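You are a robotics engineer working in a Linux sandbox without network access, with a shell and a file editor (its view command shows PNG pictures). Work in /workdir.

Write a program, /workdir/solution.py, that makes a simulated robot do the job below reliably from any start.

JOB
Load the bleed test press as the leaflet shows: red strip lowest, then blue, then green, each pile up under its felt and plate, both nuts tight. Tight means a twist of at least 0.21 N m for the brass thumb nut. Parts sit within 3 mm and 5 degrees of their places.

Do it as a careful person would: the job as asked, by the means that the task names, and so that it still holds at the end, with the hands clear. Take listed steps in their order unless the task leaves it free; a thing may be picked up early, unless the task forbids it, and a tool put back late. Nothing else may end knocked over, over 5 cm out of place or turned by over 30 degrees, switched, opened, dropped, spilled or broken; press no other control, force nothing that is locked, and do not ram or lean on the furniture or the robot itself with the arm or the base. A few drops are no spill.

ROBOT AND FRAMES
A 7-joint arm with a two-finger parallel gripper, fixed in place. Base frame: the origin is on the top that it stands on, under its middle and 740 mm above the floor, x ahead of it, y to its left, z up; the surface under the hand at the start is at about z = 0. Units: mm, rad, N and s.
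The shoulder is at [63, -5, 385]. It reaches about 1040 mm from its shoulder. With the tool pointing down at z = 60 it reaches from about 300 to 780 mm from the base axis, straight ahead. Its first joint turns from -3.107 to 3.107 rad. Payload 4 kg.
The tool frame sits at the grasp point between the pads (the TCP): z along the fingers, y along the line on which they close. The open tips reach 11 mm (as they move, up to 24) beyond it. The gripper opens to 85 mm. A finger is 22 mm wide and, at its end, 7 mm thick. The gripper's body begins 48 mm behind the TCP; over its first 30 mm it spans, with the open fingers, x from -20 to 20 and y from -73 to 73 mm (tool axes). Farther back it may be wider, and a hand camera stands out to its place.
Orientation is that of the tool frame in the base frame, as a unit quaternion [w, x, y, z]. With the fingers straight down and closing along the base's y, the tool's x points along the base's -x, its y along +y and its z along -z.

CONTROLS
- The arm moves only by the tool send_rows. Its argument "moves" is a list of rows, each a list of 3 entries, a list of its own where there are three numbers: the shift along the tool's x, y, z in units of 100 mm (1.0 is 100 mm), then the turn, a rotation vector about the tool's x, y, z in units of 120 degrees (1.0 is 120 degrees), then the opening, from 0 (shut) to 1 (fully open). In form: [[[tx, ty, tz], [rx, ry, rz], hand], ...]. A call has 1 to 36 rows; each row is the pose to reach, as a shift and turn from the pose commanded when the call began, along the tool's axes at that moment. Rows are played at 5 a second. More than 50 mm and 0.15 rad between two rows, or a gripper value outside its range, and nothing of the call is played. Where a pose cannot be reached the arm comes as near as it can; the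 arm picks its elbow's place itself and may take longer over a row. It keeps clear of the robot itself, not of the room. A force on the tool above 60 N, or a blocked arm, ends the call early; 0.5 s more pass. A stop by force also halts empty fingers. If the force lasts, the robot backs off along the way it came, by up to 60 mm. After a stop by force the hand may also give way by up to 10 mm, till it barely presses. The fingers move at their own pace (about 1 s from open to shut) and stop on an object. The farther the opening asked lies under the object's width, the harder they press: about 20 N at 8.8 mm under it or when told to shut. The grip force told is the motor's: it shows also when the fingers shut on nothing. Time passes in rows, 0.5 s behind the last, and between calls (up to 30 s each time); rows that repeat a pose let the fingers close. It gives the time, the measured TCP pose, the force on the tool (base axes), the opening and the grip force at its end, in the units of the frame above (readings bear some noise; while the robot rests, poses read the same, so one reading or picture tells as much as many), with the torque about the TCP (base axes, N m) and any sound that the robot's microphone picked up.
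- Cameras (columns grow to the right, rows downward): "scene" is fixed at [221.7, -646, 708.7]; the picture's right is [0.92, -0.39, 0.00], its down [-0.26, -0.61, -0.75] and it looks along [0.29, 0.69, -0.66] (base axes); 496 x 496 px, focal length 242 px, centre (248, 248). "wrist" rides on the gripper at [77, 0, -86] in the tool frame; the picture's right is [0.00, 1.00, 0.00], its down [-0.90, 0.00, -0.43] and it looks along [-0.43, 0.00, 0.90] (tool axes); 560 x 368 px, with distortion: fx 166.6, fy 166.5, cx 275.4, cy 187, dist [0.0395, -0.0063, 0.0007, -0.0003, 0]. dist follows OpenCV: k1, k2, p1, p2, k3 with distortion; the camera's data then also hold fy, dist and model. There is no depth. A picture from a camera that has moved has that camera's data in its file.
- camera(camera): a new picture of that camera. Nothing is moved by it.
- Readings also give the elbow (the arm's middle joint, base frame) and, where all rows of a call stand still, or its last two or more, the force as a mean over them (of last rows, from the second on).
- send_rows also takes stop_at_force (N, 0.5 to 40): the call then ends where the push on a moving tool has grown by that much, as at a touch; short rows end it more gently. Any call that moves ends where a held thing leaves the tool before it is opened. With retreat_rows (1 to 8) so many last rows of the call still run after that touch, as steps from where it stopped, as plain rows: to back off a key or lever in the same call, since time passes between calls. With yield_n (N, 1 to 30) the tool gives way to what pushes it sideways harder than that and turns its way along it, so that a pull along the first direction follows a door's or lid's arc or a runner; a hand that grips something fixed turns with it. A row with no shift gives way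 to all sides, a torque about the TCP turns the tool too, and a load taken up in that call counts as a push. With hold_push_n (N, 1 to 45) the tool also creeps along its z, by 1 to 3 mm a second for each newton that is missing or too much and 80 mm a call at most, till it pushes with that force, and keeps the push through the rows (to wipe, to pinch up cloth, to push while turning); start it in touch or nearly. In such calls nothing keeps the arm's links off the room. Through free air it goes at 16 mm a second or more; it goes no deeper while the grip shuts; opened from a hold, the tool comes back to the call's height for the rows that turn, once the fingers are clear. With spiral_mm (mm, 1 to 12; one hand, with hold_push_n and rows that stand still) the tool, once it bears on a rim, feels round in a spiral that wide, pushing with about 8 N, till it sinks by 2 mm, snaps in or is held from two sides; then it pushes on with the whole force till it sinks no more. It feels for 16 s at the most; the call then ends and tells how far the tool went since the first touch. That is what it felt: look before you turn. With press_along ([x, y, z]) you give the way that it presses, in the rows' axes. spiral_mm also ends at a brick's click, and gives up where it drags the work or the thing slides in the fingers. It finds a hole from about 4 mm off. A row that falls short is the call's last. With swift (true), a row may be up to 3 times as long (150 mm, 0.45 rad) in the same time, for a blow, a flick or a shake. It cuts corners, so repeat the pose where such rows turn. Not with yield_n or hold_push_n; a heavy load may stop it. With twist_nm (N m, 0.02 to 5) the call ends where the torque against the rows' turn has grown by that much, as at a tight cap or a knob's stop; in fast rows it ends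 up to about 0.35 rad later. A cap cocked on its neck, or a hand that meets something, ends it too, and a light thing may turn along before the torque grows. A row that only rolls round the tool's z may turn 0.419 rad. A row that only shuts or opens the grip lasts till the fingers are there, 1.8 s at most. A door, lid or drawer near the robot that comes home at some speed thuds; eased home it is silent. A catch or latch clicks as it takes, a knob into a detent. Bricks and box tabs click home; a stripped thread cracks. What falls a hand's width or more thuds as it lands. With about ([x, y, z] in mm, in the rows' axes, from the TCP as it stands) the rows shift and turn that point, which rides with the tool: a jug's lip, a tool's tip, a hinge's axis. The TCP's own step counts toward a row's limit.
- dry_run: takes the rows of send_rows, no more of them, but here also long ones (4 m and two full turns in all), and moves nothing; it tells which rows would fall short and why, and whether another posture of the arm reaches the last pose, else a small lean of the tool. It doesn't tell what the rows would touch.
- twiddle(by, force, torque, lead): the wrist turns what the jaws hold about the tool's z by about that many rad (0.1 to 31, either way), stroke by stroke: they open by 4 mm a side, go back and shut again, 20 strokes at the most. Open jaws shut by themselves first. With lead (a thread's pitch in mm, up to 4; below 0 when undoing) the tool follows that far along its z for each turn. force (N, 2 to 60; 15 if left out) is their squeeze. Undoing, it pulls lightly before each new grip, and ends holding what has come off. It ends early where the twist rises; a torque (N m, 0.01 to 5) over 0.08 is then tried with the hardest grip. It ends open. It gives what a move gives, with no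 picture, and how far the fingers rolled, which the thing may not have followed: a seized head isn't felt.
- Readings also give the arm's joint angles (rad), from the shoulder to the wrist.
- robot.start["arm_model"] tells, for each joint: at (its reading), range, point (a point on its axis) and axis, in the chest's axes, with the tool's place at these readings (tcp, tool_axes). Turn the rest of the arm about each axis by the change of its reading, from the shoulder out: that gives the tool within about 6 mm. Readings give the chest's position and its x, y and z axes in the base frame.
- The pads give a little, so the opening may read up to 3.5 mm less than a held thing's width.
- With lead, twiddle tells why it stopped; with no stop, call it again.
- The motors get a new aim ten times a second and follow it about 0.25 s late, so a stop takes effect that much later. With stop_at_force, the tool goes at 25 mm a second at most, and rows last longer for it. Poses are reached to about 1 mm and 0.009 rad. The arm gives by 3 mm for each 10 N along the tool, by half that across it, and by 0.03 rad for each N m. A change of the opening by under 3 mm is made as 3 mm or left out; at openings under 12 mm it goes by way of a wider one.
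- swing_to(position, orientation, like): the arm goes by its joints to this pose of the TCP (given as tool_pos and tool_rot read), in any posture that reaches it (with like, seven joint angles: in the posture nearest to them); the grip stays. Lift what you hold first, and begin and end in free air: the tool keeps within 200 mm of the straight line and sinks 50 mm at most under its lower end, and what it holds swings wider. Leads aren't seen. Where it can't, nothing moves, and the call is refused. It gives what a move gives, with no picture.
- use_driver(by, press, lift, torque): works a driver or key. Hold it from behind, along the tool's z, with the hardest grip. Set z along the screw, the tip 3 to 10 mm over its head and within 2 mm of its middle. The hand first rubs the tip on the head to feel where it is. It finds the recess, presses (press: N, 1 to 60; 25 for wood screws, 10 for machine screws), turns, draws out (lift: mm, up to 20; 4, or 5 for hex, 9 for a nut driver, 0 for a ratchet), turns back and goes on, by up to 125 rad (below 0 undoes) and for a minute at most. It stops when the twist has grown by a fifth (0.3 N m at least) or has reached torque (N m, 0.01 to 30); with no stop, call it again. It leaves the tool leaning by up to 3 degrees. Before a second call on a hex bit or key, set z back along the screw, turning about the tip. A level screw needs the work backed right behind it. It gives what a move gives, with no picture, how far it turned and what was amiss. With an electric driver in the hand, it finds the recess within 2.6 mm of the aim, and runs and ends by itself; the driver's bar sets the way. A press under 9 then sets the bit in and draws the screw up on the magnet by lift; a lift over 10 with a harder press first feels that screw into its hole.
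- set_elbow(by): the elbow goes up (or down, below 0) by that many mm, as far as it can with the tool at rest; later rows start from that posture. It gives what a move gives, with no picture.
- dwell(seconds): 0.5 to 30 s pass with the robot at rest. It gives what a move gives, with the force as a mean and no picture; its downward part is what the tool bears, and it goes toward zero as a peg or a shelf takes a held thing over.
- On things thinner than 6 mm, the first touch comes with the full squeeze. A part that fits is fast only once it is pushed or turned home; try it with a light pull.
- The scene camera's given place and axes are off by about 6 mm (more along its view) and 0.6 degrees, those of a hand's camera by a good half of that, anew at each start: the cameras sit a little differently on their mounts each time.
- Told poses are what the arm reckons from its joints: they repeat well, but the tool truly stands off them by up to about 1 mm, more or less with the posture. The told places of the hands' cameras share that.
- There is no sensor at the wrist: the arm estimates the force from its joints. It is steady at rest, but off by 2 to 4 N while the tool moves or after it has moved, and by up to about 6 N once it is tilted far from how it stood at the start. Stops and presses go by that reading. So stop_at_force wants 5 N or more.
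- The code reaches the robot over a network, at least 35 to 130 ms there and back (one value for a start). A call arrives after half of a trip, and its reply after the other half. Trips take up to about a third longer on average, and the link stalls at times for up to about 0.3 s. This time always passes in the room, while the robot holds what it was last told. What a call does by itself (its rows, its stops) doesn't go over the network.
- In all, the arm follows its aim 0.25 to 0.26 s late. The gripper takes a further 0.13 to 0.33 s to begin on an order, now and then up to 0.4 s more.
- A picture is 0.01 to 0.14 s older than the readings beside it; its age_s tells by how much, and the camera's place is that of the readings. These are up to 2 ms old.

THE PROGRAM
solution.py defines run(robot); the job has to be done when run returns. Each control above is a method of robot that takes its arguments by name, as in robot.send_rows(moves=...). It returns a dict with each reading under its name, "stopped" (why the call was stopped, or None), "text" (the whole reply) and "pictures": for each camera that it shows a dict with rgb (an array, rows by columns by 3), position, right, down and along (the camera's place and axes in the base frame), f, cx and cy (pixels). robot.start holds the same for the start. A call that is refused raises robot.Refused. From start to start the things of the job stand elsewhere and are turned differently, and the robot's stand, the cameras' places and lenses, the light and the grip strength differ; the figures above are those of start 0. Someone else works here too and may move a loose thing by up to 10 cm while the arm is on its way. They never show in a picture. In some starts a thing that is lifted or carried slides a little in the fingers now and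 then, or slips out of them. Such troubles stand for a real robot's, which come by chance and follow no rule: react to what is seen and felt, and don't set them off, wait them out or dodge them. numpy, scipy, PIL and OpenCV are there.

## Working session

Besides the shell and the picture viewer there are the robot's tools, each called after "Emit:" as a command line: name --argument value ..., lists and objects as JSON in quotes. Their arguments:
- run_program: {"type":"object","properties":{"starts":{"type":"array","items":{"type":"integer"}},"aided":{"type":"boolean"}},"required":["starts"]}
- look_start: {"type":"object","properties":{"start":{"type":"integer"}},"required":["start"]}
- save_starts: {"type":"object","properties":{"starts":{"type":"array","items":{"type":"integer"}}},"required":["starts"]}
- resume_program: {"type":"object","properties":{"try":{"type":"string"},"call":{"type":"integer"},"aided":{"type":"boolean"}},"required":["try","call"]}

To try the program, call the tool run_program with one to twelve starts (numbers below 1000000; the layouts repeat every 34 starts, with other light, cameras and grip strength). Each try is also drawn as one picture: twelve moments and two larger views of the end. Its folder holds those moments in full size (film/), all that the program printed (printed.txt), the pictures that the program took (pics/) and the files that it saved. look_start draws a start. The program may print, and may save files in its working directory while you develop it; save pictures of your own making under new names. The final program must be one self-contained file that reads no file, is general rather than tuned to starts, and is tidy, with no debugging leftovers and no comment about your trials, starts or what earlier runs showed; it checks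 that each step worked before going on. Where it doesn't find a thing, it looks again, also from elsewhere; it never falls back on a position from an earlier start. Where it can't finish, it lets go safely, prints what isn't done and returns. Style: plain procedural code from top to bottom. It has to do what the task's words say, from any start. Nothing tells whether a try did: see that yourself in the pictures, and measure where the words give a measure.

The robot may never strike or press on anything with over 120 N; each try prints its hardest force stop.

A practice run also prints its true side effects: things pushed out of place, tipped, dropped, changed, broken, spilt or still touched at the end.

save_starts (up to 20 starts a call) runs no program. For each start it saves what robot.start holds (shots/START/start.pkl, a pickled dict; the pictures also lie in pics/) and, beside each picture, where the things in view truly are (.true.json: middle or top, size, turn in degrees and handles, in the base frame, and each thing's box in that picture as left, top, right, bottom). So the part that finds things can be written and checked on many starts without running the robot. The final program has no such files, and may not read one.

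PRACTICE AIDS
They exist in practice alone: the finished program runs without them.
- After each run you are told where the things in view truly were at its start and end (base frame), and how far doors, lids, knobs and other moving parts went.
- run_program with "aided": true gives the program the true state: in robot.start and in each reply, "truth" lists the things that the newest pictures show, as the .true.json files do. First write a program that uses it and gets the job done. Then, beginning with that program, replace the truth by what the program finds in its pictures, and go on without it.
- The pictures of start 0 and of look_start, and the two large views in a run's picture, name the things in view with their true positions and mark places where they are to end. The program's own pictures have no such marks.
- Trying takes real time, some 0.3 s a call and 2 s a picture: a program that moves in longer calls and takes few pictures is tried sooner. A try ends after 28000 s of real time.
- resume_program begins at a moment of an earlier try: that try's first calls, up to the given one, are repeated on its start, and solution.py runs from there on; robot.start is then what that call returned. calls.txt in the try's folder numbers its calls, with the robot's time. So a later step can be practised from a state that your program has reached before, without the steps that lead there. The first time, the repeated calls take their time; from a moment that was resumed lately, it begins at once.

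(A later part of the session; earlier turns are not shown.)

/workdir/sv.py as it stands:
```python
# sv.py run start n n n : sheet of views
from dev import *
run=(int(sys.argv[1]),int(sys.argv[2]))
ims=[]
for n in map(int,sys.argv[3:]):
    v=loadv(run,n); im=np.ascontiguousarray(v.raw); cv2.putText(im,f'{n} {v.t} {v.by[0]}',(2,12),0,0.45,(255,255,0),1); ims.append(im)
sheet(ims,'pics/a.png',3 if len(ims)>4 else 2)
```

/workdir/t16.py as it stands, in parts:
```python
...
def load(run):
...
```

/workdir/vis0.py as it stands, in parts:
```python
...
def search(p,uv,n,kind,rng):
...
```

Emit:
run_program --starts '[34,36,38,40,42,44,46,48,50,52,54,66]' --aided true

```text
start 34: the program ran to its end; ended at 1349 s after 664 calls; force stops 0; side effects: none; picture: runs/029_start34/film.png
truly, at the start (base frame, mm): red carpet strip middle [624.0, 146.0, 23.0], turned -11.0 degrees; white felt pad middle [731.0, 46.0, 19.0], turned -11.0 degrees; clear press plate middle [220.0, 160.0, 20.0], turned 21.0 degrees; blue carpet strip middle [639.0, 223.0, 23.0], turned -11.0 degrees; white felt pad middle [746.0, 123.0, 19.0], turned -11.0 degrees; clear press plate middle [188.0, 244.0, 20.0], turned 21.0 degrees; green carpet strip middle [610.0, 70.0, 23.0], turned -11.0 degrees; white felt pad middle [761.0, 200.0, 19.0], turned -11.0 degrees; clear press plate middle [156.0, 328.0, 20.0], turned 21.0 degrees; blue pressure bar middle [398.0, 330.0, 13.0], turned -9.0 degrees; brass thumb nut middle [350.0, 113.0, 8.0], turned 126.0 degrees; brass thumb nut middle [351.0, -50.0, 8.0], turned 64.0 degrees; leaflet middle [473.0, 505.0, 133.0], turned 3.0 degrees; bleed test press middle [430.0, 200.0, 55.0], turned 0.0 degrees; plate board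 middle [188.0, 244.0, 9.0], turned 21.0 degrees
truly, at the end (base frame, mm): red carpet strip middle [430.0, 200.0, 23.0], turned 0.0 degrees; clear press plate middle [429.0, 199.0, 75.0], turned 0.0 degrees; blue carpet strip middle [431.0, 200.0, 43.0], turned 1.0 degrees; white felt pad middle [431.0, 199.0, 51.0], turned 0.0 degrees; clear press plate middle [431.0, 200.0, 55.0], turned 0.0 degrees; green carpet strip middle [430.0, 199.0, 63.0], turned 1.0 degrees; clear press plate middle [429.0, 199.0, 35.0], turned 0.0 degrees; blue pressure bar middle [430.0, 200.0, 90.0], turned 0.0 degrees; brass thumb nut middle [350.0, 112.0, 8.0], turned 124.0 degrees; brass thumb nut middle [351.0, -50.0, 8.0], turned 64.0 degrees; bleed test press middle [430.0, 200.0, 55.0], turned 0.0 degrees; plate board middle [188.0, 244.0, 9.0], turned 21.0 degrees; leaflet middle [473.0, 505.0, 133.0], turned 3.0 degrees; specimen board middle [685.0, 135.0, 9.0], turned -11.0 degrees
The press is loaded and both nuts are tight.
t=1349 [red strip cross 0.77] red strip@118 [felt cross 0.46] felt@225 felt@300 [plate cross 0.96] plate@394 [felt cross 0.30] felt@543 felt@608 felt@660 felt@721 felt@796 [plate swing 0.34] plate@902 [felt cross 0.60] felt@1047 felt@1123 [plate down 0.01] plate@1212 bar@1283

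start 36: the program ran to its end; ended at 1256 s after 599 calls; force stops 0; side effects: none; picture: runs/029_start36/film.png
truly, at the start (base frame, mm): red carpet strip middle [631.0, 215.0, 23.0], turned -25.0 degrees; white felt pad middle [711.0, 93.0, 19.0], turned -25.0 degrees; clear press plate middle [176.0, 155.0, 20.0], turned -3.0 degrees; blue carpet strip middle [663.0, 286.0, 23.0], turned -25.0 degrees; white felt pad middle [743.0, 163.0, 19.0], turned -25.0 degrees; clear press plate middle [181.0, 245.0, 20.0], turned -3.0 degrees; green carpet strip middle [598.0, 144.0, 23.0], turned -25.0 degrees; white felt pad middle [776.0, 234.0, 19.0], turned -25.0 degrees; clear press plate middle [186.0, 335.0, 20.0], turned -3.0 degrees; blue pressure bar middle [423.0, 386.0, 13.0], turned 169.0 degrees; brass thumb nut middle [301.0, 238.0, 8.0], turned 87.0 degrees; brass thumb nut middle [346.0, 127.0, 8.0], turned 167.0 degrees; specimen board middle [687.0, 189.0, 9.0], turned -25.0 degrees; bleed test press middle [430.0, 250.0, 55.0], turned 0.0 degrees
truly, at the end (base frame, mm): red carpet strip middle [430.0, 249.0, 23.0], turned 0.0 degrees; white felt pad middle [430.0, 250.0, 31.0], turned 0.0 degrees; clear press plate middle [431.0, 250.0, 75.0], turned 0.0 degrees; blue carpet strip middle [430.0, 250.0, 43.0], turned 0.0 degrees; white felt pad middle [431.0, 251.0, 51.0], turned 0.0 degrees; clear press plate middle [430.0, 250.0, 55.0], turned -180.0 degrees; green carpet strip middle [430.0, 250.0, 63.0], turned 0.0 degrees; clear press plate middle [430.0, 250.0, 35.0], turned 0.0 degrees; blue pressure bar middle [431.0, 250.0, 90.0], turned 180.0 degrees; brass thumb nut middle [301.0, 238.0, 8.0], turned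 87.0 degrees; brass thumb nut middle [347.0, 127.0, 8.0], turned 167.0 degrees; bleed test press middle [430.0, 250.0, 55.0], turned 0.0 degrees; plate board middle [181.0, 245.0, 9.0], turned -3.0 degrees; leaflet middle [347.0, 555.0, 133.0], turned 5.0 degrees; specimen board middle [687.0, 189.0, 9.0], turned -25.0 degrees
The press is loaded and both nuts are tight.
t=1255 [red strip cross 0.20] red strip@142 [plate cross 0.00] plate@294 [blue strip cross 0.42] blue strip@412 blue strip@484 [felt down 0.86] felt@577 [plate swing 0.29] plate@655 [green strip cross 0.91] green strip@764 [felt cross 0.21] felt@874 felt@952 [plate cross 0.81] plate@1052 plate@1131 [bar down 0.86] bar@1233

start 38: the program ran to its end; ended at 1351 s after 691 calls; force stops 0; side effects: none; picture: runs/029_start38/film.png
truly, at the start (base frame, mm): red carpet strip middle [220.0, 623.0, 23.0], turned 102.0 degrees; white felt pad middle [270.0, 761.0, 19.0], turned 102.0 degrees; clear press plate middle [328.0, 169.0, 20.0], turned 67.0 degrees; blue carpet strip middle [144.0, 607.0, 23.0], turned 102.0 degrees; white felt pad middle [194.0, 745.0, 19.0], turned 102.0 degrees; clear press plate middle [245.0, 203.0, 20.0], turned 67.0 degrees; green carpet strip middle [296.0, 640.0, 23.0], turned 102.0 degrees; white felt pad middle [118.0, 728.0, 19.0], turned 102.0 degrees; clear press plate middle [162.0, 238.0, 20.0], turned 67.0 degrees; blue pressure bar middle [34.0, 596.0, 13.0], turned -95.0 degrees; brass thumb nut middle [118.0, 367.0, 8.0], turned 177.0 degrees; brass thumb nut middle [104.0, 496.0, 8.0], turned -83.0 degrees; leaflet middle [-114.0, 471.0, 133.0], turned 92.0 degrees; bleed test press middle [200.0, 430.0, 55.0], turned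 90.0 degrees
truly, at the end (base frame, mm): red carpet strip middle [204.0, 430.0, 23.0], turned 90.0 degrees; clear press plate middle [200.0, 430.0, 35.0], turned 90.0 degrees; blue carpet strip middle [201.0, 432.0, 43.0], turned 90.0 degrees; clear press plate middle [200.0, 430.0, 55.0], turned 90.0 degrees; clear press plate middle [200.0, 429.0, 79.0], turned 90.0 degrees; blue pressure bar middle [201.0, 430.0, 94.0], turned -90.0 degrees; brass thumb nut middle [117.0, 367.0, 8.0], turned 177.0 degrees; brass thumb nut middle [104.0, 496.0, 8.0], turned -83.0 degrees; bleed test press middle [200.0, 430.0, 55.0], turned 90.0 degrees; plate board middle [245.0, 203.0, 9.0], turned 67.0 degrees; specimen board middle [207.0, 684.0, 9.0], turned 102.0 degrees; leaflet middle [-114.0, 471.0, 133.0], turned 92.0 degrees
The press is loaded and both nuts are tight.
t=1350 [plate cross 0.87] plate@200 plate@277 plate@347 plate@425 plate@515 [felt cross 0.89] felt@571 felt@624 blue strip@774 [plate cross 0.00] plate@882 [green strip cross 0.87] green strip@976 [plate cross 0.82] plate@1100 plate@1175 [bar cross 0.14] bar@1287

start 40: the program ran to its end; ended at 1199 s after 435 calls; force stops 0; side effects: none; picture: runs/029_start40/film.png
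truly, at the start (base frame, mm): red carpet strip middle [638.0, -66.0, 23.0], turned -9.0 degrees; white felt pad middle [748.0, -162.0, 19.0], turned -9.0 degrees; clear press plate middle [185.0, -236.0, 20.0], turned -6.0 degrees; blue carpet strip middle [650.0, 11.0, 23.0], turned -9.0 degrees; white felt pad middle [760.0, -85.0, 19.0], turned -9.0 degrees; clear press plate middle [194.0, -146.0, 20.0], turned -6.0 degrees; green carpet strip middle [626.0, -143.0, 23.0], turned -9.0 degrees; white felt pad middle [773.0, -8.0, 19.0], turned -9.0 degrees; clear press plate middle [204.0, -57.0, 20.0], turned -6.0 degrees; blue pressure bar middle [394.0, 25.0, 13.0], turned -14.0 degrees; brass thumb nut middle [578.0, -349.0, 8.0], turned 74.0 degrees; brass thumb nut middle [422.0, -340.0, 8.0], turned -156.0 degrees; bleed test press middle [430.0, -100.0, 55.0], turned 0.0 degrees; specimen board middle [699.0, -75.0, 9.0], turned -9.0 degrees; leaflet middle [464.0, 198.0, 133.0], turned -6.0 degrees; plate board middle [194.0, -146.0, 9.0], turned -6.0 degrees
truly, at the end (base frame, mm): red carpet strip middle [430.0, -100.0, 24.0], turned 0.0 degrees; white felt pad middle [748.0, -162.0, 19.0], turned -9.0 degrees; clear press plate middle [185.0, -236.0, 20.0], turned -6.0 degrees; blue carpet strip middle [650.0, 11.0, 23.0], turned -9.0 degrees; white felt pad middle [760.0, -85.0, 19.0], turned -9.0 degrees; clear press plate middle [194.0, -146.0, 20.0], turned -6.0 degrees; green carpet strip middle [626.0, -143.0, 23.0], turned -9.0 degrees; white felt pad middle [432.0, -160.0, 11.0], turned 0.0 degrees; clear press plate middle [204.0, -57.0, 20.0], turned -6.0 degrees; blue pressure bar middle [394.0, 25.0, 13.0], turned -14.0 degrees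; brass thumb nut middle [578.0, -349.0, 8.0], turned 74.0 degrees; brass thumb nut middle [422.0, -340.0, 8.0], turned -156.0 degrees; bleed test press middle [430.0, -100.0, 55.0], turned 0.0 degrees; plate board middle [194.0, -146.0, 9.0], turned -6.0 degrees; specimen board middle [699.0, -75.0, 9.0], turned -9.0 degrees; leaflet middle [464.0, 198.0, 133.0], turned -6.0 degrees
Not done: felt, plate, blue strip, felt, plate, green strip, felt, plate, bar, tightening the nuts. Reason: a felt could not be put in.
t=1198 [felt cross 0.51] felt@175 felt@248 felt@319 felt@392 felt@465 felt@537 felt@610 felt@681 felt@753 felt@826 felt@899 felt@971 felt@1045 felt@1119 felt@1191

start 42: the program ran to its end; ended at 1470 s after 578 calls; force stops 0; side effects: none; picture: runs/029_start42/film.png
truly, at the start (base frame, mm): red carpet strip middle [306.0, 340.0, 23.0], turned -154.0 degrees; white felt pad middle [160.0, 357.0, 19.0], turned -154.0 degrees; clear press plate middle [778.0, 425.0, 20.0], turned 160.0 degrees; blue carpet strip middle [340.0, 270.0, 23.0], turned -154.0 degrees; white felt pad middle [194.0, 286.0, 19.0], turned -154.0 degrees; clear press plate middle [747.0, 340.0, 20.0], turned 160.0 degrees; green carpet strip middle [272.0, 411.0, 23.0], turned -154.0 degrees; white felt pad middle [228.0, 216.0, 19.0], turned -154.0 degrees; clear press plate middle [715.0, 256.0, 20.0], turned 160.0 degrees; blue pressure bar middle [509.0, 106.0, 13.0], turned 153.0 degrees; brass thumb nut middle [573.0, 481.0, 8.0], turned -44.0 degrees; brass thumb nut middle [465.0, 413.0, 8.0], turned 176.0 degrees; bleed test press middle [520.0, 250.0, 55.0], turned 180.0 degrees; leaflet middle [563.0, -66.0, 133.0], turned 179.0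 degrees; specimen board middle [250.0, 313.0, 9.0], turned -154.0 degrees
truly, at the end (base frame, mm): red carpet strip middle [519.0, 250.0, 23.0], turned 180.0 degrees; white felt pad middle [519.0, 306.0, 12.0], turned 180.0 degrees; clear press plate middle [778.0, 425.0, 20.0], turned 160.0 degrees; blue carpet strip middle [521.0, 250.0, 43.0], turned -180.0 degrees; clear press plate middle [747.0, 340.0, 20.0], turned 160.0 degrees; green carpet strip middle [272.0, 411.0, 23.0], turned -154.0 degrees; white felt pad middle [228.0, 216.0, 19.0], turned -154.0 degrees; clear press plate middle [519.0, 250.0, 35.0], turned 180.0 degrees; blue pressure bar middle [509.0, 106.0, 13.0], turned 153.0 degrees; brass thumb nut middle [573.0, 481.0, 8.0], turned -44.0 degrees; brass thumb nut middle [465.0, 413.0, 8.0], turned 176.0 degrees; bleed test press middle [520.0, 250.0, 55.0], turned 180.0 degrees; plate board middle [747.0, 340.0, 9.0], turned 160.0 degrees; specimen board middle [250.0, 313.0, 9.0], turned -154.0 degrees
Not done: felt, plate, green strip, felt, plate, bar, tightening the nuts. Reason: a felt could not be put in.
t=1469 [felt cross 0.26] felt@172 [plate cross 0.23] plate@280 [felt cross 0.84] felt@410 felt@487 felt@561 felt@634 felt@708 felt@783 felt@857 felt@931 felt@1008 felt@1083 felt@1159 felt@1235 felt@1310 felt@1385 felt@1462

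start 44: the program ran to its end; ended at 778 s after 423 calls; force stops 0; side effects: none; picture: runs/029_start44/film.png
truly, at the start (base frame, mm): red carpet strip middle [589.0, 131.0, 23.0], turned 27.0 degrees; white felt pad middle [735.0, 119.0, 19.0], turned 27.0 degrees; clear press plate middle [173.0, 142.0, 20.0], turned -3.0 degrees; blue carpet strip middle [553.0, 200.0, 23.0], turned 27.0 degrees; white felt pad middle [699.0, 188.0, 19.0], turned 27.0 degrees; clear press plate middle [178.0, 232.0, 20.0], turned -3.0 degrees; green carpet strip middle [625.0, 61.0, 23.0], turned 27.0 degrees; white felt pad middle [663.0, 257.0, 19.0], turned 27.0 degrees; clear press plate middle [183.0, 322.0, 20.0], turned -3.0 degrees; blue pressure bar middle [346.0, 312.0, 13.0], turned -17.0 degrees; brass thumb nut middle [341.0, 103.0, 8.0], turned 107.0 degrees; brass thumb nut middle [245.0, 67.0, 8.0], turned -95.0 degrees; bleed test press middle [380.0, 200.0, 55.0], turned 0.0 degrees; leaflet middle [302.0, 499.0, 133.0], turned -1.0 degrees; plate board middle [178.0, 232.0, 9.0], turned -3.0 degrees; specimen board middle [644.0, 159.0, 9.0], turned 27.0 degrees
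truly, at the end (base frame, mm): red carpet strip middle [381.0, 200.0, 23.0], turned -1.0 degrees; white felt pad middle [380.0, 202.0, 70.0], turned 0.0 degrees; clear press plate middle [380.0, 200.0, 75.0], turned 0.0 degrees; blue carpet strip middle [380.0, 201.0, 43.0], turned 1.0 degrees; clear press plate middle [380.0, 201.0, 55.0], turned 0.0 degrees; green carpet strip middle [379.0, 202.0, 63.0], turned 1.0 degrees; clear press plate middle [380.0, 201.0, 35.0], turned 0.0 degrees; blue pressure bar middle [380.0, 200.0, 90.0], turned 0.0 degrees; brass thumb nut middle [346.0, -20.0, 14.0], turned 167.0 degrees; brass thumb nut middle [245.0, 67.0, 8.0], turned -95.0 degrees; bleed test press middle [380.0, 200.0, 55.0], turned 0.0 degrees; plate board middle [178.0, 232.0, 9.0], turned -3.0 degrees; leaflet middle [302.0, 499.0, 133.0], turned -1.0 degrees; specimen board middle [644.0, 159.0, 9.0], turned 27.0 degrees
The press is loaded and both nuts are tight.
t=778 [red strip down 0.18] red strip@122 [felt down 0.42] felt@179 [felt cross 0.31] felt@446 [plate cross 0.04] plate@558 plate@619 [bar cross 0.70] bar@711

start 46: the program ran to its end; ended at 985 s after 532 calls; force stops 0; side effects: none; picture: runs/029_start46/film.png
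truly, at the start (base frame, mm): red carpet strip middle [46.0, -396.0, 23.0], turned 144.0 degrees; white felt pad middle [-9.0, -261.0, 19.0], turned 144.0 degrees; clear press plate middle [433.0, -615.0, 20.0], turned 152.0 degrees; blue carpet strip middle [1.0, -460.0, 23.0], turned 144.0 degrees; white felt pad middle [-54.0, -324.0, 19.0], turned 144.0 degrees; clear press plate middle [390.0, -695.0, 20.0], turned 152.0 degrees; green carpet strip middle [92.0, -333.0, 23.0], turned 144.0 degrees; white felt pad middle [-100.0, -387.0, 19.0], turned 144.0 degrees; clear press plate middle [348.0, -774.0, 20.0], turned 152.0 degrees; blue pressure bar middle [108.0, -646.0, 13.0], turned 143.0 degrees; brass thumb nut middle [239.0, -299.0, 8.0], turned -73.0 degrees; brass thumb nut middle [263.0, -417.0, 8.0], turned 68.0 degrees; leaflet middle [-57.0, -723.0, 133.0], turned 135.0 degrees; specimen board middle [-4.0, -360.0, 9.0], turned 144.0 degrees; bleed test press middle [191.0, -544.0, 55.0], turned 135.0 degrees
truly, at the end (base frame, mm): white felt pad middle [189.0, -548.0, 70.0], turned 135.0 degrees; clear press plate middle [191.0, -545.0, 35.0], turned 135.0 degrees; clear press plate middle [191.0, -545.0, 55.0], turned 135.0 degrees; clear press plate middle [191.0, -545.0, 75.0], turned 135.0 degrees; blue pressure bar middle [191.0, -545.0, 90.0], turned 135.0 degrees; brass thumb nut middle [239.0, -299.0, 8.0], turned -73.0 degrees; brass thumb nut middle [275.0, -403.0, 8.0], turned 68.0 degrees; bleed test press middle [191.0, -544.0, 55.0], turned 135.0 degrees; leaflet middle [-57.0, -723.0, 133.0], turned 135.0 degrees; plate board middle [390.0, -695.0, 9.0], turned 152.0 degrees; specimen board middle [-4.0, -360.0, 9.0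], turned 144.0 degrees
The press is loaded and both nuts are tight.
t=984 [felt swing 0.24] felt@168 [felt swing 0.32] felt@343 [plate cross 0.57] plate@452 plate@529 [felt cross 0.41] felt@699 felt@776 [bar swing 0.65] bar@924

start 48: the program ran to its end; ended at 927 s after 489 calls; force stops 0; side effects: none; picture: runs/029_start48/film.png
truly, at the start (base frame, mm): red carpet strip middle [595.0, 223.0, 23.0], turned 2.0 degrees; white felt pad middle [723.0, 150.0, 19.0], turned 2.0 degrees; clear press plate middle [189.0, 122.0, 20.0], turned 6.0 degrees; blue carpet strip middle [592.0, 301.0, 23.0], turned 2.0 degrees; white felt pad middle [719.0, 228.0, 19.0], turned 2.0 degrees; clear press plate middle [179.0, 211.0, 20.0], turned 6.0 degrees; green carpet strip middle [599.0, 145.0, 23.0], turned 2.0 degrees; white felt pad middle [716.0, 306.0, 19.0], turned 2.0 degrees; clear press plate middle [169.0, 300.0, 20.0], turned 6.0 degrees; blue pressure bar middle [550.0, -11.0, 13.0], turned -150.0 degrees; brass thumb nut middle [344.0, -19.0, 8.0], turned -3.0 degrees; brass thumb nut middle [408.0, 39.0, 8.0], turned -8.0 degrees; strip holder middle [628.0, -360.0, 33.0], turned -90.0 degrees; strip holder middle [686.0, -360.0, 33.0], turned -90.0 degrees; blue fade strip middle [628.0, -465.0, 56.0], turned -90.0 degrees; strip holder middle [744.0, -360.0, 33.0], turned -90.0 degrees
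truly, at the end (base frame, mm): clear press plate middle [429.0, 200.0, 75.0], turned 0.0 degrees; clear press plate middle [431.0, 200.0, 55.0], turned 0.0 degrees; clear press plate middle [431.0, 200.0, 35.0], turned 0.0 degrees; blue pressure bar middle [430.0, 200.0, 90.0], turned 180.0 degrees; brass thumb nut middle [344.0, -19.0, 8.0], turned -3.0 degrees; brass thumb nut middle [408.0, 39.0, 8.0], turned -8.0 degrees; bleed test press middle [430.0, 200.0, 55.0], turned 0.0 degrees; leaflet middle [354.0, 458.0, 133.0], turned 0.0 degrees; specimen board middle [657.0, 225.0, 9.0], turned 2.0 degrees; plate board middle [179.0, 211.0, 9.0], turned 6.0 degrees
The press is loaded and both nuts are tight.
t=926 [red strip down 0.76] red strip@123 [plate cross 0.92] plate@217 [blue strip down 0.80] blue strip@320 [felt swing 0.71] felt@393 [green strip cross 0.45] green strip@538 green strip@612 [plate cross 0.41] plate@752 plate@825

start 50: the program ran to its end; ended at 1116 s after 599 calls; force stops 0; side effects: none; picture: runs/029_start50/film.png
truly, at the start (base frame, mm): red carpet strip middle [643.0, 238.0, 23.0], turned 0.0 degrees; white felt pad middle [766.0, 160.0, 19.0], turned 0.0 degrees; clear press plate middle [196.0, 93.0, 20.0], turned 2.0 degrees; blue carpet strip middle [643.0, 316.0, 23.0], turned 0.0 degrees; white felt pad middle [767.0, 238.0, 19.0], turned 0.0 degrees; clear press plate middle [192.0, 183.0, 20.0], turned 2.0 degrees; green carpet strip middle [642.0, 160.0, 23.0], turned 0.0 degrees; white felt pad middle [767.0, 316.0, 19.0], turned 0.0 degrees; clear press plate middle [189.0, 273.0, 20.0], turned 2.0 degrees; blue pressure bar middle [475.0, 303.0, 13.0], turned -3.0 degrees; brass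 thumb nut middle [435.0, 83.0, 8.0], turned -112.0 degrees; brass thumb nut middle [496.0, 37.0, 8.0], turned -166.0 degrees; leaflet middle [325.0, 482.0, 133.0], turned -8.0 degrees; plate board middle [192.0, 183.0, 9.0], turned 2.0 degrees; bleed test press middle [430.0, 200.0, 55.0], turned 0.0 degrees
truly, at the end (base frame, mm): red carpet strip middle [431.0, 201.0, 23.0], turned -1.0 degrees; white felt pad middle [431.0, 201.0, 31.0], turned -1.0 degrees; clear press plate middle [429.0, 200.0, 79.0], turned 0.0 degrees; blue carpet strip middle [430.0, 196.0, 43.0], turned 0.0 degrees; clear press plate middle [429.0, 199.0, 55.0], turned 0.0 degrees; green carpet strip middle [429.0, 199.0, 63.0], turned 0.0 degrees; clear press plate middle [430.0, 200.0, 35.0], turned 0.0 degrees; blue pressure bar middle [430.0, 200.0, 94.0], turned 0.0 degrees; brass thumb nut middle [424.0, 51.0, 8.0], turned -102.0 degrees; brass thumb nut middle [496.0, 37.0, 8.0], turned -166.0 degrees; bleed test press middle [430.0, 200.0, 55.0], turned 0.0 degrees; plate board middle [192.0, 183.0, 9.0], turned 2.0 degrees; leaflet middle [325.0, 482.0, 133.0], turned -8.0 degrees; specimen board middle [705.0, 238.0, 9.0], turned 0.0 degrees
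The press is loaded and both nuts are tight.
t=1115 [plate cross 0.81] plate@201 plate@279 [plate cross 0.74] plate@452 plate@529 [felt swing 0.08] felt@587 [green strip swing 0.67] green strip@784 [felt cross 0.38] felt@893 felt@974

start 52: the program ran to its end; ended at 201 s after 86 calls; force stops 0; side effects: none; picture: runs/029_start52/film.png
truly, at the start (base frame, mm): red carpet strip middle [575.0, 324.0, 23.0], turned 27.0 degrees; white felt pad middle [721.0, 310.0, 19.0], turned 27.0 degrees; clear press plate middle [383.0, -88.0, 20.0], turned 38.0 degrees; blue carpet strip middle [540.0, 394.0, 23.0], turned 27.0 degrees; white felt pad middle [686.0, 380.0, 19.0], turned 27.0 degrees; clear press plate middle [327.0, -18.0, 20.0], turned 38.0 degrees; green carpet strip middle [610.0, 254.0, 23.0], turned 27.0 degrees; white felt pad middle [650.0, 449.0, 19.0], turned 27.0 degrees; clear press plate middle [272.0, 53.0, 20.0], turned 38.0 degrees; blue pressure bar middle [362.0, 253.0, 13.0], turned -120.0 degrees; brass thumb nut middle [735.0, 193.0, 8.0], turned 134.0 degrees; brass thumb nut middle [565.0, -22.0, 8.0], turned -73.0 degrees; plate board middle [327.0, -18.0, 9.0], turned 38.0 degrees; bleed test press middle [445.0, 163.0, 55.0], turned 45.0 degrees
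truly, at the end (base frame, mm): red carpet strip middle [492.0, 119.0, 20.0], turned 47.0 degrees; white felt pad middle [721.0, 310.0, 19.0], turned 27.0 degrees; clear press plate middle [383.0, -88.0, 20.0], turned 38.0 degrees; blue carpet strip middle [540.0, 394.0, 23.0], turned 27.0 degrees; white felt pad middle [686.0, 380.0, 19.0], turned 27.0 degrees; clear press plate middle [327.0, -18.0, 20.0], turned 38.0 degrees; green carpet strip middle [610.0, 254.0, 23.0], turned 27.0 degrees; white felt pad middle [650.0, 449.0, 19.0], turned 27.0 degrees; clear press plate middle [272.0, 53.0, 20.0], turned 38.0 degrees; blue pressure bar middle [362.0, 253.0, 13.0], turned -120.0 degrees; brass thumb nut middle [735.0, 193.0, 8.0], turned 134.0 degrees; brass thumb nut middle [565.0, -22.0, 8.0], turned -73.0 degrees; bleed test press middle [445.0, 163.0, 55.0], turned 45.0 degrees; plate board middle [327.0, -18.0, 9.0], turned 38.0 degrees; specimen board middle [630.0, 352.0, 9.0], turned 27.0 degrees; leaflet middle [279.0, 447.0, 133.0], turned 44.0 degrees
Not done: red strip, felt, plate, blue strip, felt, plate, green strip, felt, plate, bar, tightening the nuts. Reason: a red strip was not found.
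t=200 [red strip cross 0.62]

start 54: the program ran to its end; ended at 1552 s after 704 calls; force stops 0; side effects: none; picture: runs/029_start54/film.png
truly, at the start (base frame, mm): red carpet strip middle [132.0, -642.0, 23.0], turned -114.0 degrees; white felt pad middle [10.0, -724.0, 19.0], turned -114.0 degrees; clear press plate middle [32.0, -250.0, 20.0], turned -86.0 degrees; blue carpet strip middle [203.0, -674.0, 23.0], turned -114.0 degrees; white felt pad middle [81.0, -756.0, 19.0], turned -114.0 degrees; clear press plate middle [122.0, -244.0, 20.0], turned -86.0 degrees; green carpet strip middle [61.0, -610.0, 23.0], turned -114.0 degrees; white felt pad middle [153.0, -788.0, 19.0], turned -114.0 degrees; clear press plate middle [212.0, -238.0, 20.0], turned -86.0 degrees; blue pressure bar middle [322.0, -452.0, 13.0], turned -75.0 degrees; brass thumb nut middle [103.0, -407.0, 8.0], turned -165.0 degrees; brass thumb nut middle [10.0, -487.0, 8.0], turned -175.0 degrees; strip holder middle [-360.0, -628.0, 33.0], turned -180.0 degrees; bleed test press middle [200.0, -430.0, 55.0], turned -90.0 degrees; plate board middle [122.0, -244.0, 9.0], turned -86.0 degrees; specimen board middle [107.0, -699.0, 9.0], turned -114.0 degrees
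truly, at the end (base frame, mm): red carpet strip middle [200.0, -430.0, 23.0], turned -90.0 degrees; white felt pad middle [200.0, -429.0, 31.0], turned -90.0 degrees; clear press plate middle [26.0, -248.0, 20.0], turned -87.0 degrees; blue carpet strip middle [200.0, -430.0, 43.0], turned -90.0 degrees; white felt pad middle [200.0, -429.0, 51.0], turned -90.0 degrees; clear press plate middle [201.0, -430.0, 55.0], turned -90.0 degrees; green carpet strip middle [199.0, -430.0, 63.0], turned -91.0 degrees; white felt pad middle [112.0, -429.0, 2.0], turned -91.0 degrees; clear press plate middle [200.0, -430.0, 35.0], turned -90.0 degrees; blue pressure bar middle [322.0, -452.0, 13.0], turned -75.0 degrees; brass thumb nut middle [48.0, -457.0, 8.0], turned -138.0 degrees; brass thumb nut middle [10.0, -487.0, 8.0], turned -175.0 degrees; bleed test press middle [200.0, -430.0, 55.0], turned -90.0 degrees; plate board middle [116.0, -244.0, 9.0], turned -87.0 degrees; specimen board middle [107.0, -699.0, 9.0], turned -114.0 degrees; leaflet middle [502.0, -465.0, 133.0], turned -94.0 degrees
Not done: felt, plate, bar, tightening the nuts. Reason: a felt could not be put in.
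t=1551 [plate swing 0.20] plate@221 [blue strip swing 0.03] blue strip@341 [felt cross 0.37] felt@450 felt@524 green strip@655 green strip@712 [green strip down 0.01] green strip@768 [felt cross 0.25] felt@846 felt@894 felt@946 felt@996 felt@1045 felt@1095 felt@1145 felt@1195 felt@1244 felt@1294 felt@1345 felt@1395 felt@1445 felt@1494 felt@1544

start 66: the program ran to its end; ended at 1029 s after 508 calls; force stops 0; side effects: none; picture: runs/029_start66/film.png
truly, at the start (base frame, mm): red carpet strip middle [638.0, 199.0, 23.0], turned 25.0 degrees; white felt pad middle [783.0, 180.0, 19.0], turned 25.0 degrees; clear press plate middle [199.0, 123.0, 20.0], turned -4.0 degrees; blue carpet strip middle [605.0, 270.0, 23.0], turned 25.0 degrees; white felt pad middle [750.0, 251.0, 19.0], turned 25.0 degrees; clear press plate middle [206.0, 213.0, 20.0], turned -4.0 degrees; green carpet strip middle [670.0, 128.0, 23.0], turned 25.0 degrees; white felt pad middle [718.0, 322.0, 19.0], turned 25.0 degrees; clear press plate middle [213.0, 303.0, 20.0], turned -4.0 degrees; blue pressure bar middle [387.0, 364.0, 13.0], turned -29.0 degrees; brass thumb nut middle [336.0, 119.0, 8.0], turned -62.0 degrees; brass thumb nut middle [411.0, 73.0, 8.0], turned -85.0 degrees; leaflet middle [382.0, 540.0, 133.0], turned -1.0 degrees; plate board middle [206.0, 213.0, 9.0], turned -4.0 degrees; bleed test press middle [430.0, 250.0, 55.0], turned 0.0 degrees
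truly, at the end (base frame, mm): red carpet strip middle [430.0, 249.0, 23.0], turned 0.0 degrees; white felt pad middle [430.0, 248.0, 51.0], turned -1.0 degrees; clear press plate middle [430.0, 250.0, 75.0], turned 0.0 degrees; blue carpet strip middle [431.0, 250.0, 43.0], turned 0.0 degrees; white felt pad middle [430.0, 250.0, 31.0], turned 0.0 degrees; clear press plate middle [430.0, 250.0, 55.0], turned 0.0 degrees; green carpet strip middle [429.0, 250.0, 63.0], turned 0.0 degrees; white felt pad middle [429.0, 250.0, 70.0], turned 1.0 degrees; clear press plate middle [430.0, 250.0, 35.0], turned 0.0 degrees; blue pressure bar middle [430.0, 250.0, 90.0], turned 0.0 degrees; brass thumb nut middle [336.0, 119.0, 8.0], turned -62.0 degrees; brass thumb nut middle [411.0, 73.0, 8.0], turned -85.0 degrees; bleed test press middle [430.0, 250.0, 55.0], turned 0.0 degrees; plate board middle [206.0, 213.0, 9.0], turned -4.0 degrees; leaflet middle [382.0, 540.0, 133.0], turned -1.0 degrees; specimen board middle [694.0, 225.0, 9.0], turned 25.0 degrees
The press is loaded and both nuts are tight.
t=1028 [red strip cross 0.10] red strip@144 red strip@202 [blue strip swing 0.85] blue strip@394 [felt down 0.26] felt@488 [plate down 0.11] plate@552 [felt cross 0.38] felt@670 felt@748 [plate cross 0.82] plate@845 plate@925
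```

```bash
cd /workdir && python3 drops.py 29 | cut -c1-130; python3 rel.py 29 38 50 46 | fold -w 220
```

```text
34 t94 red strip cross u 0.77  z17t0/0 OK
34 t185 felt cross u 0.46  z0t0/0 drag z0t0/0 OK
34 t371 plate cross u 0.96  z10t8/173 OK
34 t502 felt cross u 0.30  z0t0/0 nopick z0t0/0 nopick z0t0/0 nopick z0t0/0 drag z0t0/0 OK
34 t861 plate swing u 0.34  z0t0/0 OK
34 t1008 felt cross u 0.60  z0t0/180 drag z0t0/180 OK
34 t1189 plate down u 0.01  z71t2/0 z0t0/0 OK
36 t101 red strip cross u 0.20  z0t0/0 OK
36 t252 plate cross u 0.00  z0t0/0 OK
36 t370 blue strip cross u 0.42  z0t0/0 drag z0t0/0 OK
36 t553 felt down u 0.86  z49t0/0
36 t614 plate swing u 0.29  z17t0/0 OK
36 t739 green strip cross u 0.91  z58t0/0 OK
36 t832 felt cross u 0.21  z0t0/0 drag z0t0/0 OK
36 t1028 plate cross u 0.81  z0t0/180 drag WRONG OK
36 t1207 bar down u 0.86  z78t0/0
38 t175 plate cross u 0.87  z9t22/159 drag z0t0/180 noput z17t0/3 nopick z16t13/13 TOP noput z17t0/0 TOP
38 t546 felt cross u 0.89  z29t0/0 nopick z29t0/0 OK
38 t774 real blue z38t0/0 OK
38 t841 plate cross u 0.00  z0t0/0 OK
38 t951 green strip cross u 0.87  z58t0/0 OK
38 t1075 plate cross u 0.82  z10t21/160 drag z0t0/180 OK
38 t1244 bar cross u 0.14  z0t0/0 OK
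40 t133 felt cross u 0.51  z9t26/28 drag z9t26/28 drag z9t25/28 drag z9t25/27 drag z9t25/27 drag .. z9t25/28
42 t132 felt cross u 0.26  z0t0/0 OK
42 t240 plate cross u 0.23  z0t0/0 OK
42 t387 felt cross u 0.84  z11t37/147 drag z11t34/147 drag z11t38/147 drag z12t36/147 drag z10t35/147 drag .. z10t33/149
44 t98 red strip down u 0.18  z18t0/0
44 t155 felt down u 0.42  z29t0/0 OK
44 t405 felt cross u 0.31  z10t14/13 OK
44 t516 plate cross u 0.04  z8t0/17 nopick z0t0/0 OK
44 t687 bar cross u 0.70  z0t0/0 OK
46 t128 felt swing u 0.24  z16t9/9 OK
46 t303 felt swing u 0.32  z17t0/0 OK
46 t413 plate cross u 0.57  z11t24/23 drag z0t0/0 OK
46 t659 felt cross u 0.41  z0t0/0 drag z0t0/0 OK
46 t883 bar swing u 0.65  z0t0/0 OK
48 t99 red strip down u 0.76  z18t0/0 OK
48 t193 plate cross u 0.92  z0t0/180 OK
48 t296 blue strip down u 0.80  z38t0/0
48 t351 felt swing u 0.71  z23t29/29 OK
48 t498 green strip cross u 0.45  z0t0/0 drag z0t0/0 OK
48 t711 plate cross u 0.41  z0t0/0 drag z0t0/0 OK
50 t178 plate cross u 0.81  z10t16/161 drag z0t0/180 OK
50 t428 plate cross u 0.74  z0t0/180 drag z0t0/180 TOP
50 t563 felt swing u 0.08  z49t0/0 OK
50 t742 green strip swing u 0.67  z0t0/0 OK
50 t853 felt cross u 0.38  z0t0/0 drag z0t0/0 OK
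52 t98 red strip cross u 0.62 
54 t179 plate swing u 0.20  z17t0/1 OK
54 t298 blue strip swing u 0.03  z17t0/0 OK
54 t407 felt cross u 0.37  z10t30/30 drag z0t0/0 OK
54 t655 real green z17t0/0 nopick z17t0/0
54 t744 green strip down u 0.01  z58t0/0
54 t804 felt cross u 0.25  z0t0/0 drag z0t0/0 drag z0t0/0 drag z0t0/0 drag z0t0/0 drag .. z0t0/0
66 t102 red strip cross u 0.10  z0t0/0 nopick z0t0/0 OK
66 t351 blue strip swing u 0.85  z0t0/0 OK
66 t464 felt down u 0.26  z49t0/0
66 t528 plate down u 0.11  z53t0/0 OK
66 t628 felt cross u 0.38  z0t0/0 drag z0t0/0 OK
66 t821 plate cross u 0.82  z10t20/160 drag z0t0/180 OK
38 red 24 v14(-1 0 y0) felt31 v18(1 0 y0) red 24 v42(-0 -3 y0)! felt31 v42(1 -4 y0)! felt31 v63(-0 -13 y-1)! felt31 v69(-0 -17 y-2)! felt31 v76(1 -1 y0) blue43 v83(1 -1 y0) felt51 v91(-0 0 y0) gree63 v107(-2 -16 y-4)! gr
ee63 v114(-1 0 y0)
50 red 24 v14(1 0 y0) felt31 v18(1 0 y0) blue43 v39(0 -1 y0) felt51 v43(1 0 y0) blue43 v46(1 -4 y0)! felt51 v46(2 -4 y-1)! felt51 v60(2 -15 y-2)! felt51 v67(0 -1 y0) gree63 v85(-1 -1 y0)
46 red 24 v14(-0 0 y0) felt31 v28(-1 -1 y0) blue43 v35(-1 0 y0) felt51 v49(-1 1 y0) gree63 v74(-0 0 y0) felt70 v102(-1 4 y0)! gree63 v102(-0 4 y0)! felt51 v102(-1 1 y1) felt70 v103(-1 4 y0)! felt51 v103(-1 1 y1) felt70 v
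104(-1 4 y0)! felt51 v104(-1 1 y1) felt70 v105(-1 4 y0)! felt51 v105(-1 1 y1) felt70 v106(-1 4 y0)! felt51 v106(-1 1 y1) felt70 v107(-1 4 y0)! felt51 v107(-1 1 y1) felt70 v108(-1 4 y0)! felt51 v108(-1 1 y1) felt70 v109(-
1 4 y0)! felt51 v109(-1 1 y1) felt70 v110(-1 4 y0)! felt51 v110(-1 1 y1) felt70 v111(-1 4 y0)! felt51 v111(-1 1 y1) felt70 v112(-1 4 y0)! felt51 v112(-1 1 y1) felt70 v113(-1 4 y0)! felt51 v113(-1 1 y1) felt70 v114(-1 4 y
0)! felt51 v114(-1 1 y1) felt70 v115(-1 4 y0)! felt51 v115(-1 1 y1) felt70 v116(-1 4 y0)! felt51 v116(-1 1 y1)
```

```bash
cd /workdir && tail -32 runs/029_start50/log.txt | cut -c1-190; python3 - <<'E'
import pickle,glob
for s in (38,50):
    F=sorted(glob.glob(f'runs/029_start{s}/v*.pkl'))
    last=None
    for f in F[-22:]:
        r=pickle.load(open(f,'rb'))
        x=[(t['name'][:7],t['centre'][2],t['tilt']) for t in r['truth'] if t['centre'][2]>60 and t['name'] not in('leaflet',) and t['centre'][2]<125]
        if x!=last: print(s,f[-8:-4],r['t'],x)
        last=x
E
```

```text
1004.3   fit measure_hold felt v 106 (431.2 80.9 131.8 y-0.3 t0.9) s0.88 m0.88 err[0.2 -1.1 z0.8 y-0.3] tilt 0
1004.3   fit measure_hold felt v 106 (431.2 80.9 131.8 y-0.3 t0.9) s0.88 m0.88 err[0.2 -1.1 z0.8 y-0.3] tilt 0
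1004.3   hold (431.2 80.8 131.7 y-0.2 t0.8) err[0.2 -1.2 z0.7 y-0.2] tilt 0 tip -0.9 op 40.0
1004.3   fit follow_press press v 106 (430.5 198.2 0.0 y-0.1 t0.0) s0.88 m0.88 err[0.5 -1.8 z0.0 y-0.1] tilt 0
1004.3   fit see_top green strip v 106 (430.7 196.8 58.0 y0.7 t0.0) s0.74 m0.74 err[1.7 -2.2 z0.5 y0.7] tilt 0
1017.3 PUT felt True
1017.3   fit lies_right felt v 107 (430.3 199.7 69.0 y0.4 t0.0) s0.83 m0.83 err[1.3 -0.4 z1.0 y0.4] tilt 0
1019.3 PLAN plate cost 15 lean 20 along -1 side 20 (196.9 93.4 17.0 y4.0 t0.0)
1022.6   fit locate plate v 108 (195.2 92.9 17.0 y2.2 t0.0) s0.91 m0.91 err[-0.9 -0.0 z-0.5 y0.2] tilt 0
1022.6 PLAN plate cost 16 lean 20 along -1 side 20 (195.2 92.9 17.0 y2.2 t0.0)
1025.7   fit locate plate v 109 (196.8 93.0 17.0 y2.3 t0.0) s0.61 m0.61 err[0.8 -0.0 z-0.5 y0.3] tilt 0
1037.1 PICK plate True op 55.9 grip 20.4 tip -6.4
1039.7   fit measure_hold plate v 110 (432.0 80.7 132.6 y-0.1 t0.5) s0.77 m0.77 err[3.0 -0.3 z0.1 y-0.1] tilt 0
1039.7   fit measure_hold plate v 110 (430.4 80.7 132.6 y-0.2 t0.4) s0.68 m0.64 err[1.4 -0.3 z0.1 y-0.2] tilt 0
1039.7   fit measure_hold plate v 110 (430.3 80.8 132.6 y-0.1 t0.9) s0.68 m0.68 err[1.3 -0.2 z0.1 y-0.1] tilt 0
1039.7   hold (432.0 80.7 132.6 y0.1 t0.4) err[3.0 -0.3 z0.1 y0.1] tilt 0 tip -7.0 op 55.9
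1039.7   fit follow_press press v 110 (430.8 198.2 0.0 y-0.1 t0.0) s1.00 m1.00 err[0.8 -1.8 z0.0 y-0.1] tilt 0
1039.7   fit see_top felt v 110 (429.6 198.1 69.0 y0.2 t0.0) s0.47 m0.47 err[0.6 -1.9 z1.0 y0.2] tilt 0
1048.6   STOP stopped in row 11: the force on the tool changed by as much  (436.2 199.4 126.0 y0.2 t19.8) F [-0.8, 0.4, -0.5] T 0.08 op 55.9  ['feel_to', 'work_down']
1056.6   STOP stopped in row 8: the force on the tool changed by as much a (437.4 199.4 91.8 y0.1 t19.8) F [3.7, -1.6, -0.4] T -0.02 op 55.9  ['lower_onto_posts', 'put_in']
1059.8 PUT plate True
1061.8 PLAN bar cost 1 lean -0 along 0 side 0 (474.9 301.4 0.0 y176.0 t0.0)
1063.8   fit locate bar v 111 (475.6 302.3 0.0 y176.7 t0.0) s1.00 m1.00 err[-0.6 0.6 z0.0 y-0.3] tilt 0
1063.8 PLAN bar cost 1 lean -0 along 0 side 0 (475.6 302.3 0.0 y176.7 t0.0)
1066.5   fit locate bar v 112 (475.6 302.6 0.0 y176.7 t0.0) s0.95 m0.95 err[-0.6 0.4 z-0.0 y-0.3] tilt 0
1074.9 PICK bar True op 14.0 grip 22.7 tip 11.6
1077.1   fit measure_hold bar v 113 (430.9 80.7 133.2 y-0.1 t0.3) s0.89 m0.89 err[0.8 -0.3 z1.2 y-0.1] tilt 0
1077.1   fit measure_hold bar v 113 (430.9 80.7 133.2 y-0.1 t0.4) s0.89 m0.89 err[0.8 -0.2 z1.2 y-0.1] tilt 0
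1077.1   fit measure_hold bar v 113 (430.9 80.7 133.2 y-0.1 t0.4) s0.89 m0.89 err[0.8 -0.2 z1.2 y-0.1] tilt 0
1077.1   hold (430.9 80.7 133.2 y-0.2 t0.3) err[0.8 -0.2 z1.2 y-0.2] tilt 0 tip 11.0 op 14.0
1077.1   fit follow_press press v 113 (430.4 198.6 0.0 y-0.1 t0.0) s1.00 m1.00 err[0.4 -1.4 z0.0 y-0.1] tilt 0
1093.4 PUT bar True
38 v131 1170.3 [('white f', 70.0, 0), ('green c', 63.0, 0)]
38 v136 1225.9 [('white f', 70.0, 0), ('green c', 63.0, 0), ('clear p', 79.0, 180)]
38 v149 1334.2 [('white f', 70.0, 0), ('green c', 63.0, 0), ('clear p', 79.0, 180), ('blue pr', 94.0, 0)]
50 v096 941.5 [('green c', 63.0, 0)]
50 v107 1017.3 [('green c', 63.0, 0), ('white f', 70.0, 0)]
50 v111 1063.8 [('clear p', 79.0, 0), ('green c', 63.0, 0), ('white f', 70.0, 0)]
50 v114 1099.2 [('clear p', 79.0, 0), ('green c', 63.0, 0), ('white f', 70.0, 0), ('blue pr', 94.0, 0)]
```

```bash
cd /workdir && cat > t45.py <<'E'
import glob,re,numpy as np
tr={'plate':19.8,'bar':24.4,'nut':23.8}
for d in sorted(glob.glob('runs/02[1-9]_*')):
    try: L=open(d+'/log.txt').read().split('\n')
    except: continue
    out=[];kind=None;n=0
    for l in L:
        m=re.search(r'measure_hold (\w+)',l)
        if m: kind=m.group(1)
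        m=re.search(r'hold \(.*err\[(\S+) (\S+) z(\S+) .*tip (\S+) op',l)
        if m: tip=float(m.group(4))-float(m.group(3))*-1; ex,ey=m.group(1),m.group(2)
        m=re.search(r'STOP.*\((\S+) (\S+) (\S+) y\S+ t(\S+)\).*(work_down|lower_onto_posts)',l)
        if m and kind in('plate','bar'):
            t=np.radians(float(m.group(4))); z=float(m.group(3))-(tip+10*np.sin(t)+tr[kind]*np.cos(t))
            out.append('%s%s%.0f'%(kind[0],'w' if m.group(5)[0]=='w' else 'L',z))
        if 'PUT plate True' in l or 'PUT bar True' in l: out.append('|')
    print(d[5:],' '.join(out))
E
python3 t45.py | awk 'NF>6' | tail -70 | cut -c1-150
```

```text
021_start11 | | pw110 pL76 | bL81 |
021_start5 pw76 | | pL77 | bL81 |
021_start6 | | pw81 pL81 | bL81 |
025_start11 | | pL76 | bL81 |
025_start15 pw77 pL34 | pw77 | pL76 | bL82 |
025_start22 pw74 | | pL76 | |
025_start3 | pw78 | pL76 | bL82 |
025_start9 | pw75 pw75 pw76 pw75 | | |
027_start28 pw74 | pw108 pw70 pL56 | pL76 | bL81 |
027_start29 pL38 | pw110 pw76 pw76 pw76 pw76 pw76 pw75 pw75 | pw110 pw110 pw110 pw110 pw110 pL76 | |
027_start31 | pw76 pw76 | pL76 | bL81 |
027_start33 pw76 | pw76 | | |
028_start38 pw110 pw109 pw76 pw75 | pw76 pw75 |
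029_start38 pL118 pL117 pw76 pw76 | | pL77 | bL81 |
029_start46 | pw76 pw76 pw76 pw76 pw76 pw75 pw75 pw74 | | |
029_start50 pw78 | pw76 pw76 pw76 pw76 pw76 pw76 pw76 pw76 pw76 pw76 pw77 | pw111 pL77 | |
```

```bash
cd /workdir && cat > t46.py <<'E'
import pickle,glob,numpy as np
for d in sorted(glob.glob('runs/02[1579]_*')):
    F=sorted(glob.glob(d+'/v*.pkl'));last=None;out=[]
    for f in F[-45:]:
        r=pickle.load(open(f,'rb'))
        x=[(t['centre'][2]) for t in r['truth'] if 'clear press' in t['name'] and 72<t['centre'][2]<85]
        if x and x!=last: out.append('t%d:%d'%(r['t'],x[0])); last=x
    if len(out)>1 or out and not out[0].endswith('75'): print(d[5:],*out)
E
python3 t46.py
```

```text
021_start10 t483:75 t854:76 t875:75 t882:76 t931:75
021_start11 t487:79 t661:75
021_start13 t724:75 t1132:76 t1222:75
021_start18 t400:79 t707:75
021_start2 t482:75 t850:76 t871:75 t877:76 t904:75
021_start4 t430:76 t575:75
021_start5 t575:79 t754:75 t946:76 t1001:75
021_start6 t580:79 t760:75 t811:80 t957:77 t1020:75
021_start7 t424:75 t645:79 t779:76 t944:75
021_start8 t578:75 t989:76 t1021:75
025_start11 t399:79 t653:75
025_start15 t414:79 t676:75
025_start22 t419:79 t679:75
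025_start3 t1607:79 t1646:78 t1669:79 t1710:78 t1737:79 t1776:78
027_start28 t423:79 t691:75
027_start31 t530:79 t796:75
029_start36 t1184:79 t1217:75
029_start38 t1225:79
029_start50 t1063:79
```

```bash
cd /workdir && sed -n '/DROP/,$p' runs/029_start40/log.txt | grep -v "fit search\|fit survey" | head -24 | cut -c1-200; sed -n '/DROP felt cross u 0.25/,$p' runs/029_start54/log.txt | grep -v "fit search\|fit survey" | head -24 | cut -c1-200; python3 sv.py 29 40 21 22 23 24
```

```text
 133.9 DROP felt cross u 0.51 (430.1 -159.2 132.5 y-0.0 t0.4)
 158.5 SURVEY (429.7 -100.5 0.0 y-0.1 t0.0) err[-0.3 -0.5 z0.0 y-0.1] tilt 0
 175.1 FOUND felt (430.0 -158.8 8.6 y-0.1 t26.5) err[-0.0 -0.0 z-0.6 y-0.1] tilt 28
 182.2 PLAN felt cost 15 lean -0 along 0 side 0 (430.0 -158.8 8.6 y-0.1 t26.5)
 182.2 DRAGPLAN felt cost 7 [ 53. -53.] (430.0 -160.6 47.3 y0.0 t180.0)
 198.6   STOP stopped in row 9: the force on the tool changed by as much a (430.3 -161.0 39.0 y-0.3 t0.3) F [-0.1, -0.1, 0.4] T 0.01 op 0.0  ['drag_free', 'g']
 205.4 DRAGGED (482.9 -211.2 23.9 y0.1 t0.3) [-3.1, 5.3, 9.6]
 205.4 PICK felt False op 0.0 grip 15.4 
 231.3 SURVEY (429.7 -100.3 0.0 y-0.1 t0.0) err[-0.3 -0.3 z0.0 y-0.1] tilt 0
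 248.2 FOUND felt (429.8 -159.0 9.4 y-0.2 t25.5) err[-0.2 0.2 z0.2 y-0.2] tilt 28
 254.4 PLAN felt cost 14 lean -0 along 0 side 0 (429.8 -159.0 9.4 y-0.2 t25.5)
 254.4 DRAGPLAN felt cost 7 [ 53. -53.] (429.8 -160.7 48.1 y0.0 t180.0)
 270.4   STOP stopped in row 8: the force on the tool changed by as much a (430.0 -161.0 38.9 y-0.1 t0.1) F [0.0, -0.2, 0.7] T 0.06 op 0.0  ['drag_free', 'g']
 277.0 DRAGGED (483.6 -212.4 23.9 y-0.0 t0.2) [-2.2, 3.9, 6.3]
 277.0 PICK felt False op 0.0 grip 23.4 
 303.0 SURVEY (429.7 -100.4 0.0 y-0.1 t0.0) err[-0.3 -0.4 z0.0 y-0.1] tilt 0
 319.9 FOUND felt (430.3 -159.0 9.0 y-0.2 t25.3) err[-0.8 0.1 z-0.2 y-0.2] tilt 28
 326.4 PLAN felt cost 15 lean -0 along 0 side 0 (430.3 -159.0 9.0 y-0.2 t25.3)
 326.4 DRAGPLAN felt cost 7 [ 53. -53.] (430.2 -160.7 47.7 y0.0 t180.0)
 343.1   STOP stopped in row 9: the force on the tool changed by as much a (429.9 -160.9 39.1 y0.0 t0.1) F [0.2, -0.2, 0.1] T 0.0 op 0.0  ['drag_free', 'g']
 349.6 DRAGGED (482.2 -212.0 24.0 y0.1 t0.0) [-4.4, 4.0, 8.7]
 349.6 PICK felt False op 0.0 grip 23.0 
 375.6 SURVEY (429.5 -100.3 0.0 y-0.1 t0.0) err[-0.5 -0.3 z0.0 y-0.1] tilt 0
 392.6 FOUND felt (430.6 -159.2 8.8 y-0.5 t25.1) err[-0.4 0.8 z-0.3 y-0.5] tilt 27
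 804.6 DROP felt cross u 0.25 (111.7 -429.7 132.5 y-90.1 t0.2)
 830.0 SURVEY (200.7 -429.2 0.0 y90.0 t0.0) err[0.8 -0.7 z-0.0 y0.0] tilt 0
 846.7 FOUND felt (112.8 -428.9 0.0 y89.3 t0.0) err[0.1 -0.8 z0.0 y0.3] tilt 0
 853.5 PLAN felt NONE (112.8 -428.9 0.0 y89.3 t0.0)
 853.5 DRAGPLAN felt cost inf [-19.4 -72.4] (112.8 -428.9 39.1 y0.0 t180.0)
 858.7 DRAGGED (112.1 -429.3 175.5 y150.6 t0.2) [0.9, -0.5, 1.5]
 858.7 PICK felt False op 0.0 grip 27.2 
 877.9 SURVEY (200.6 -429.3 0.0 y90.0 t0.0) err[0.7 -0.6 z-0.0 y-0.0] tilt 0
 894.8 FOUND felt (112.9 -429.2 0.0 y89.3 t0.0) err[-0.1 -0.9 z-0.0 y0.3] tilt 0
 903.1 PLAN felt NONE (112.9 -429.2 0.0 y89.3 t0.0)
 903.1 DRAGPLAN felt cost inf [-19.4 -72.4] (112.9 -429.2 39.1 y0.0 t180.0)
 909.3 DRAGGED (113.1 -428.7 174.8 y150.9 t0.1) [0.6, -0.8, 2.2]
 909.3 PICK felt False op 0.0 grip 24.1 
 929.2 SURVEY (200.8 -429.5 0.0 y90.0 t0.0) err[0.5 -0.8 z-0.0 y-0.0] tilt 0
 946.2 FOUND felt (112.8 -429.0 0.0 y89.3 t0.0) err[0.0 -0.8 z-0.0 y0.3] tilt 0
 954.0 PLAN felt NONE (112.8 -429.0 0.0 y89.3 t0.0)
 954.0 DRAGPLAN felt cost inf [-19.4 -72.4] (112.8 -429.0 39.1 y0.0 t180.0)
 959.9 DRAGGED (113.1 -429.4 175.0 y151.2 t0.3) [0.3, 0.7, 2.5]
 959.9 PICK felt False op 0.0 grip 27.2 
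 979.2 SURVEY (200.6 -429.5 0.0 y90.0 t0.0) err[0.5 -0.6 z-0.0 y0.0] tilt 0
 996.0 FOUND felt (112.7 -429.3 0.0 y89.3 t0.0) err[-0.3 -0.7 z0.0 y0.3] tilt 0
1003.5 PLAN felt NONE (112.7 -429.3 0.0 y89.3 t0.0)
1003.5 DRAGPLAN felt cost inf [-19.4 -72.4] (112.7 -429.3 39.1 y0.0 t180.0)
1009.0 DRAGGED (113.0 -429.0 175.5 y150.9 t0.2) [0.5, 0.5, 0.0]
```

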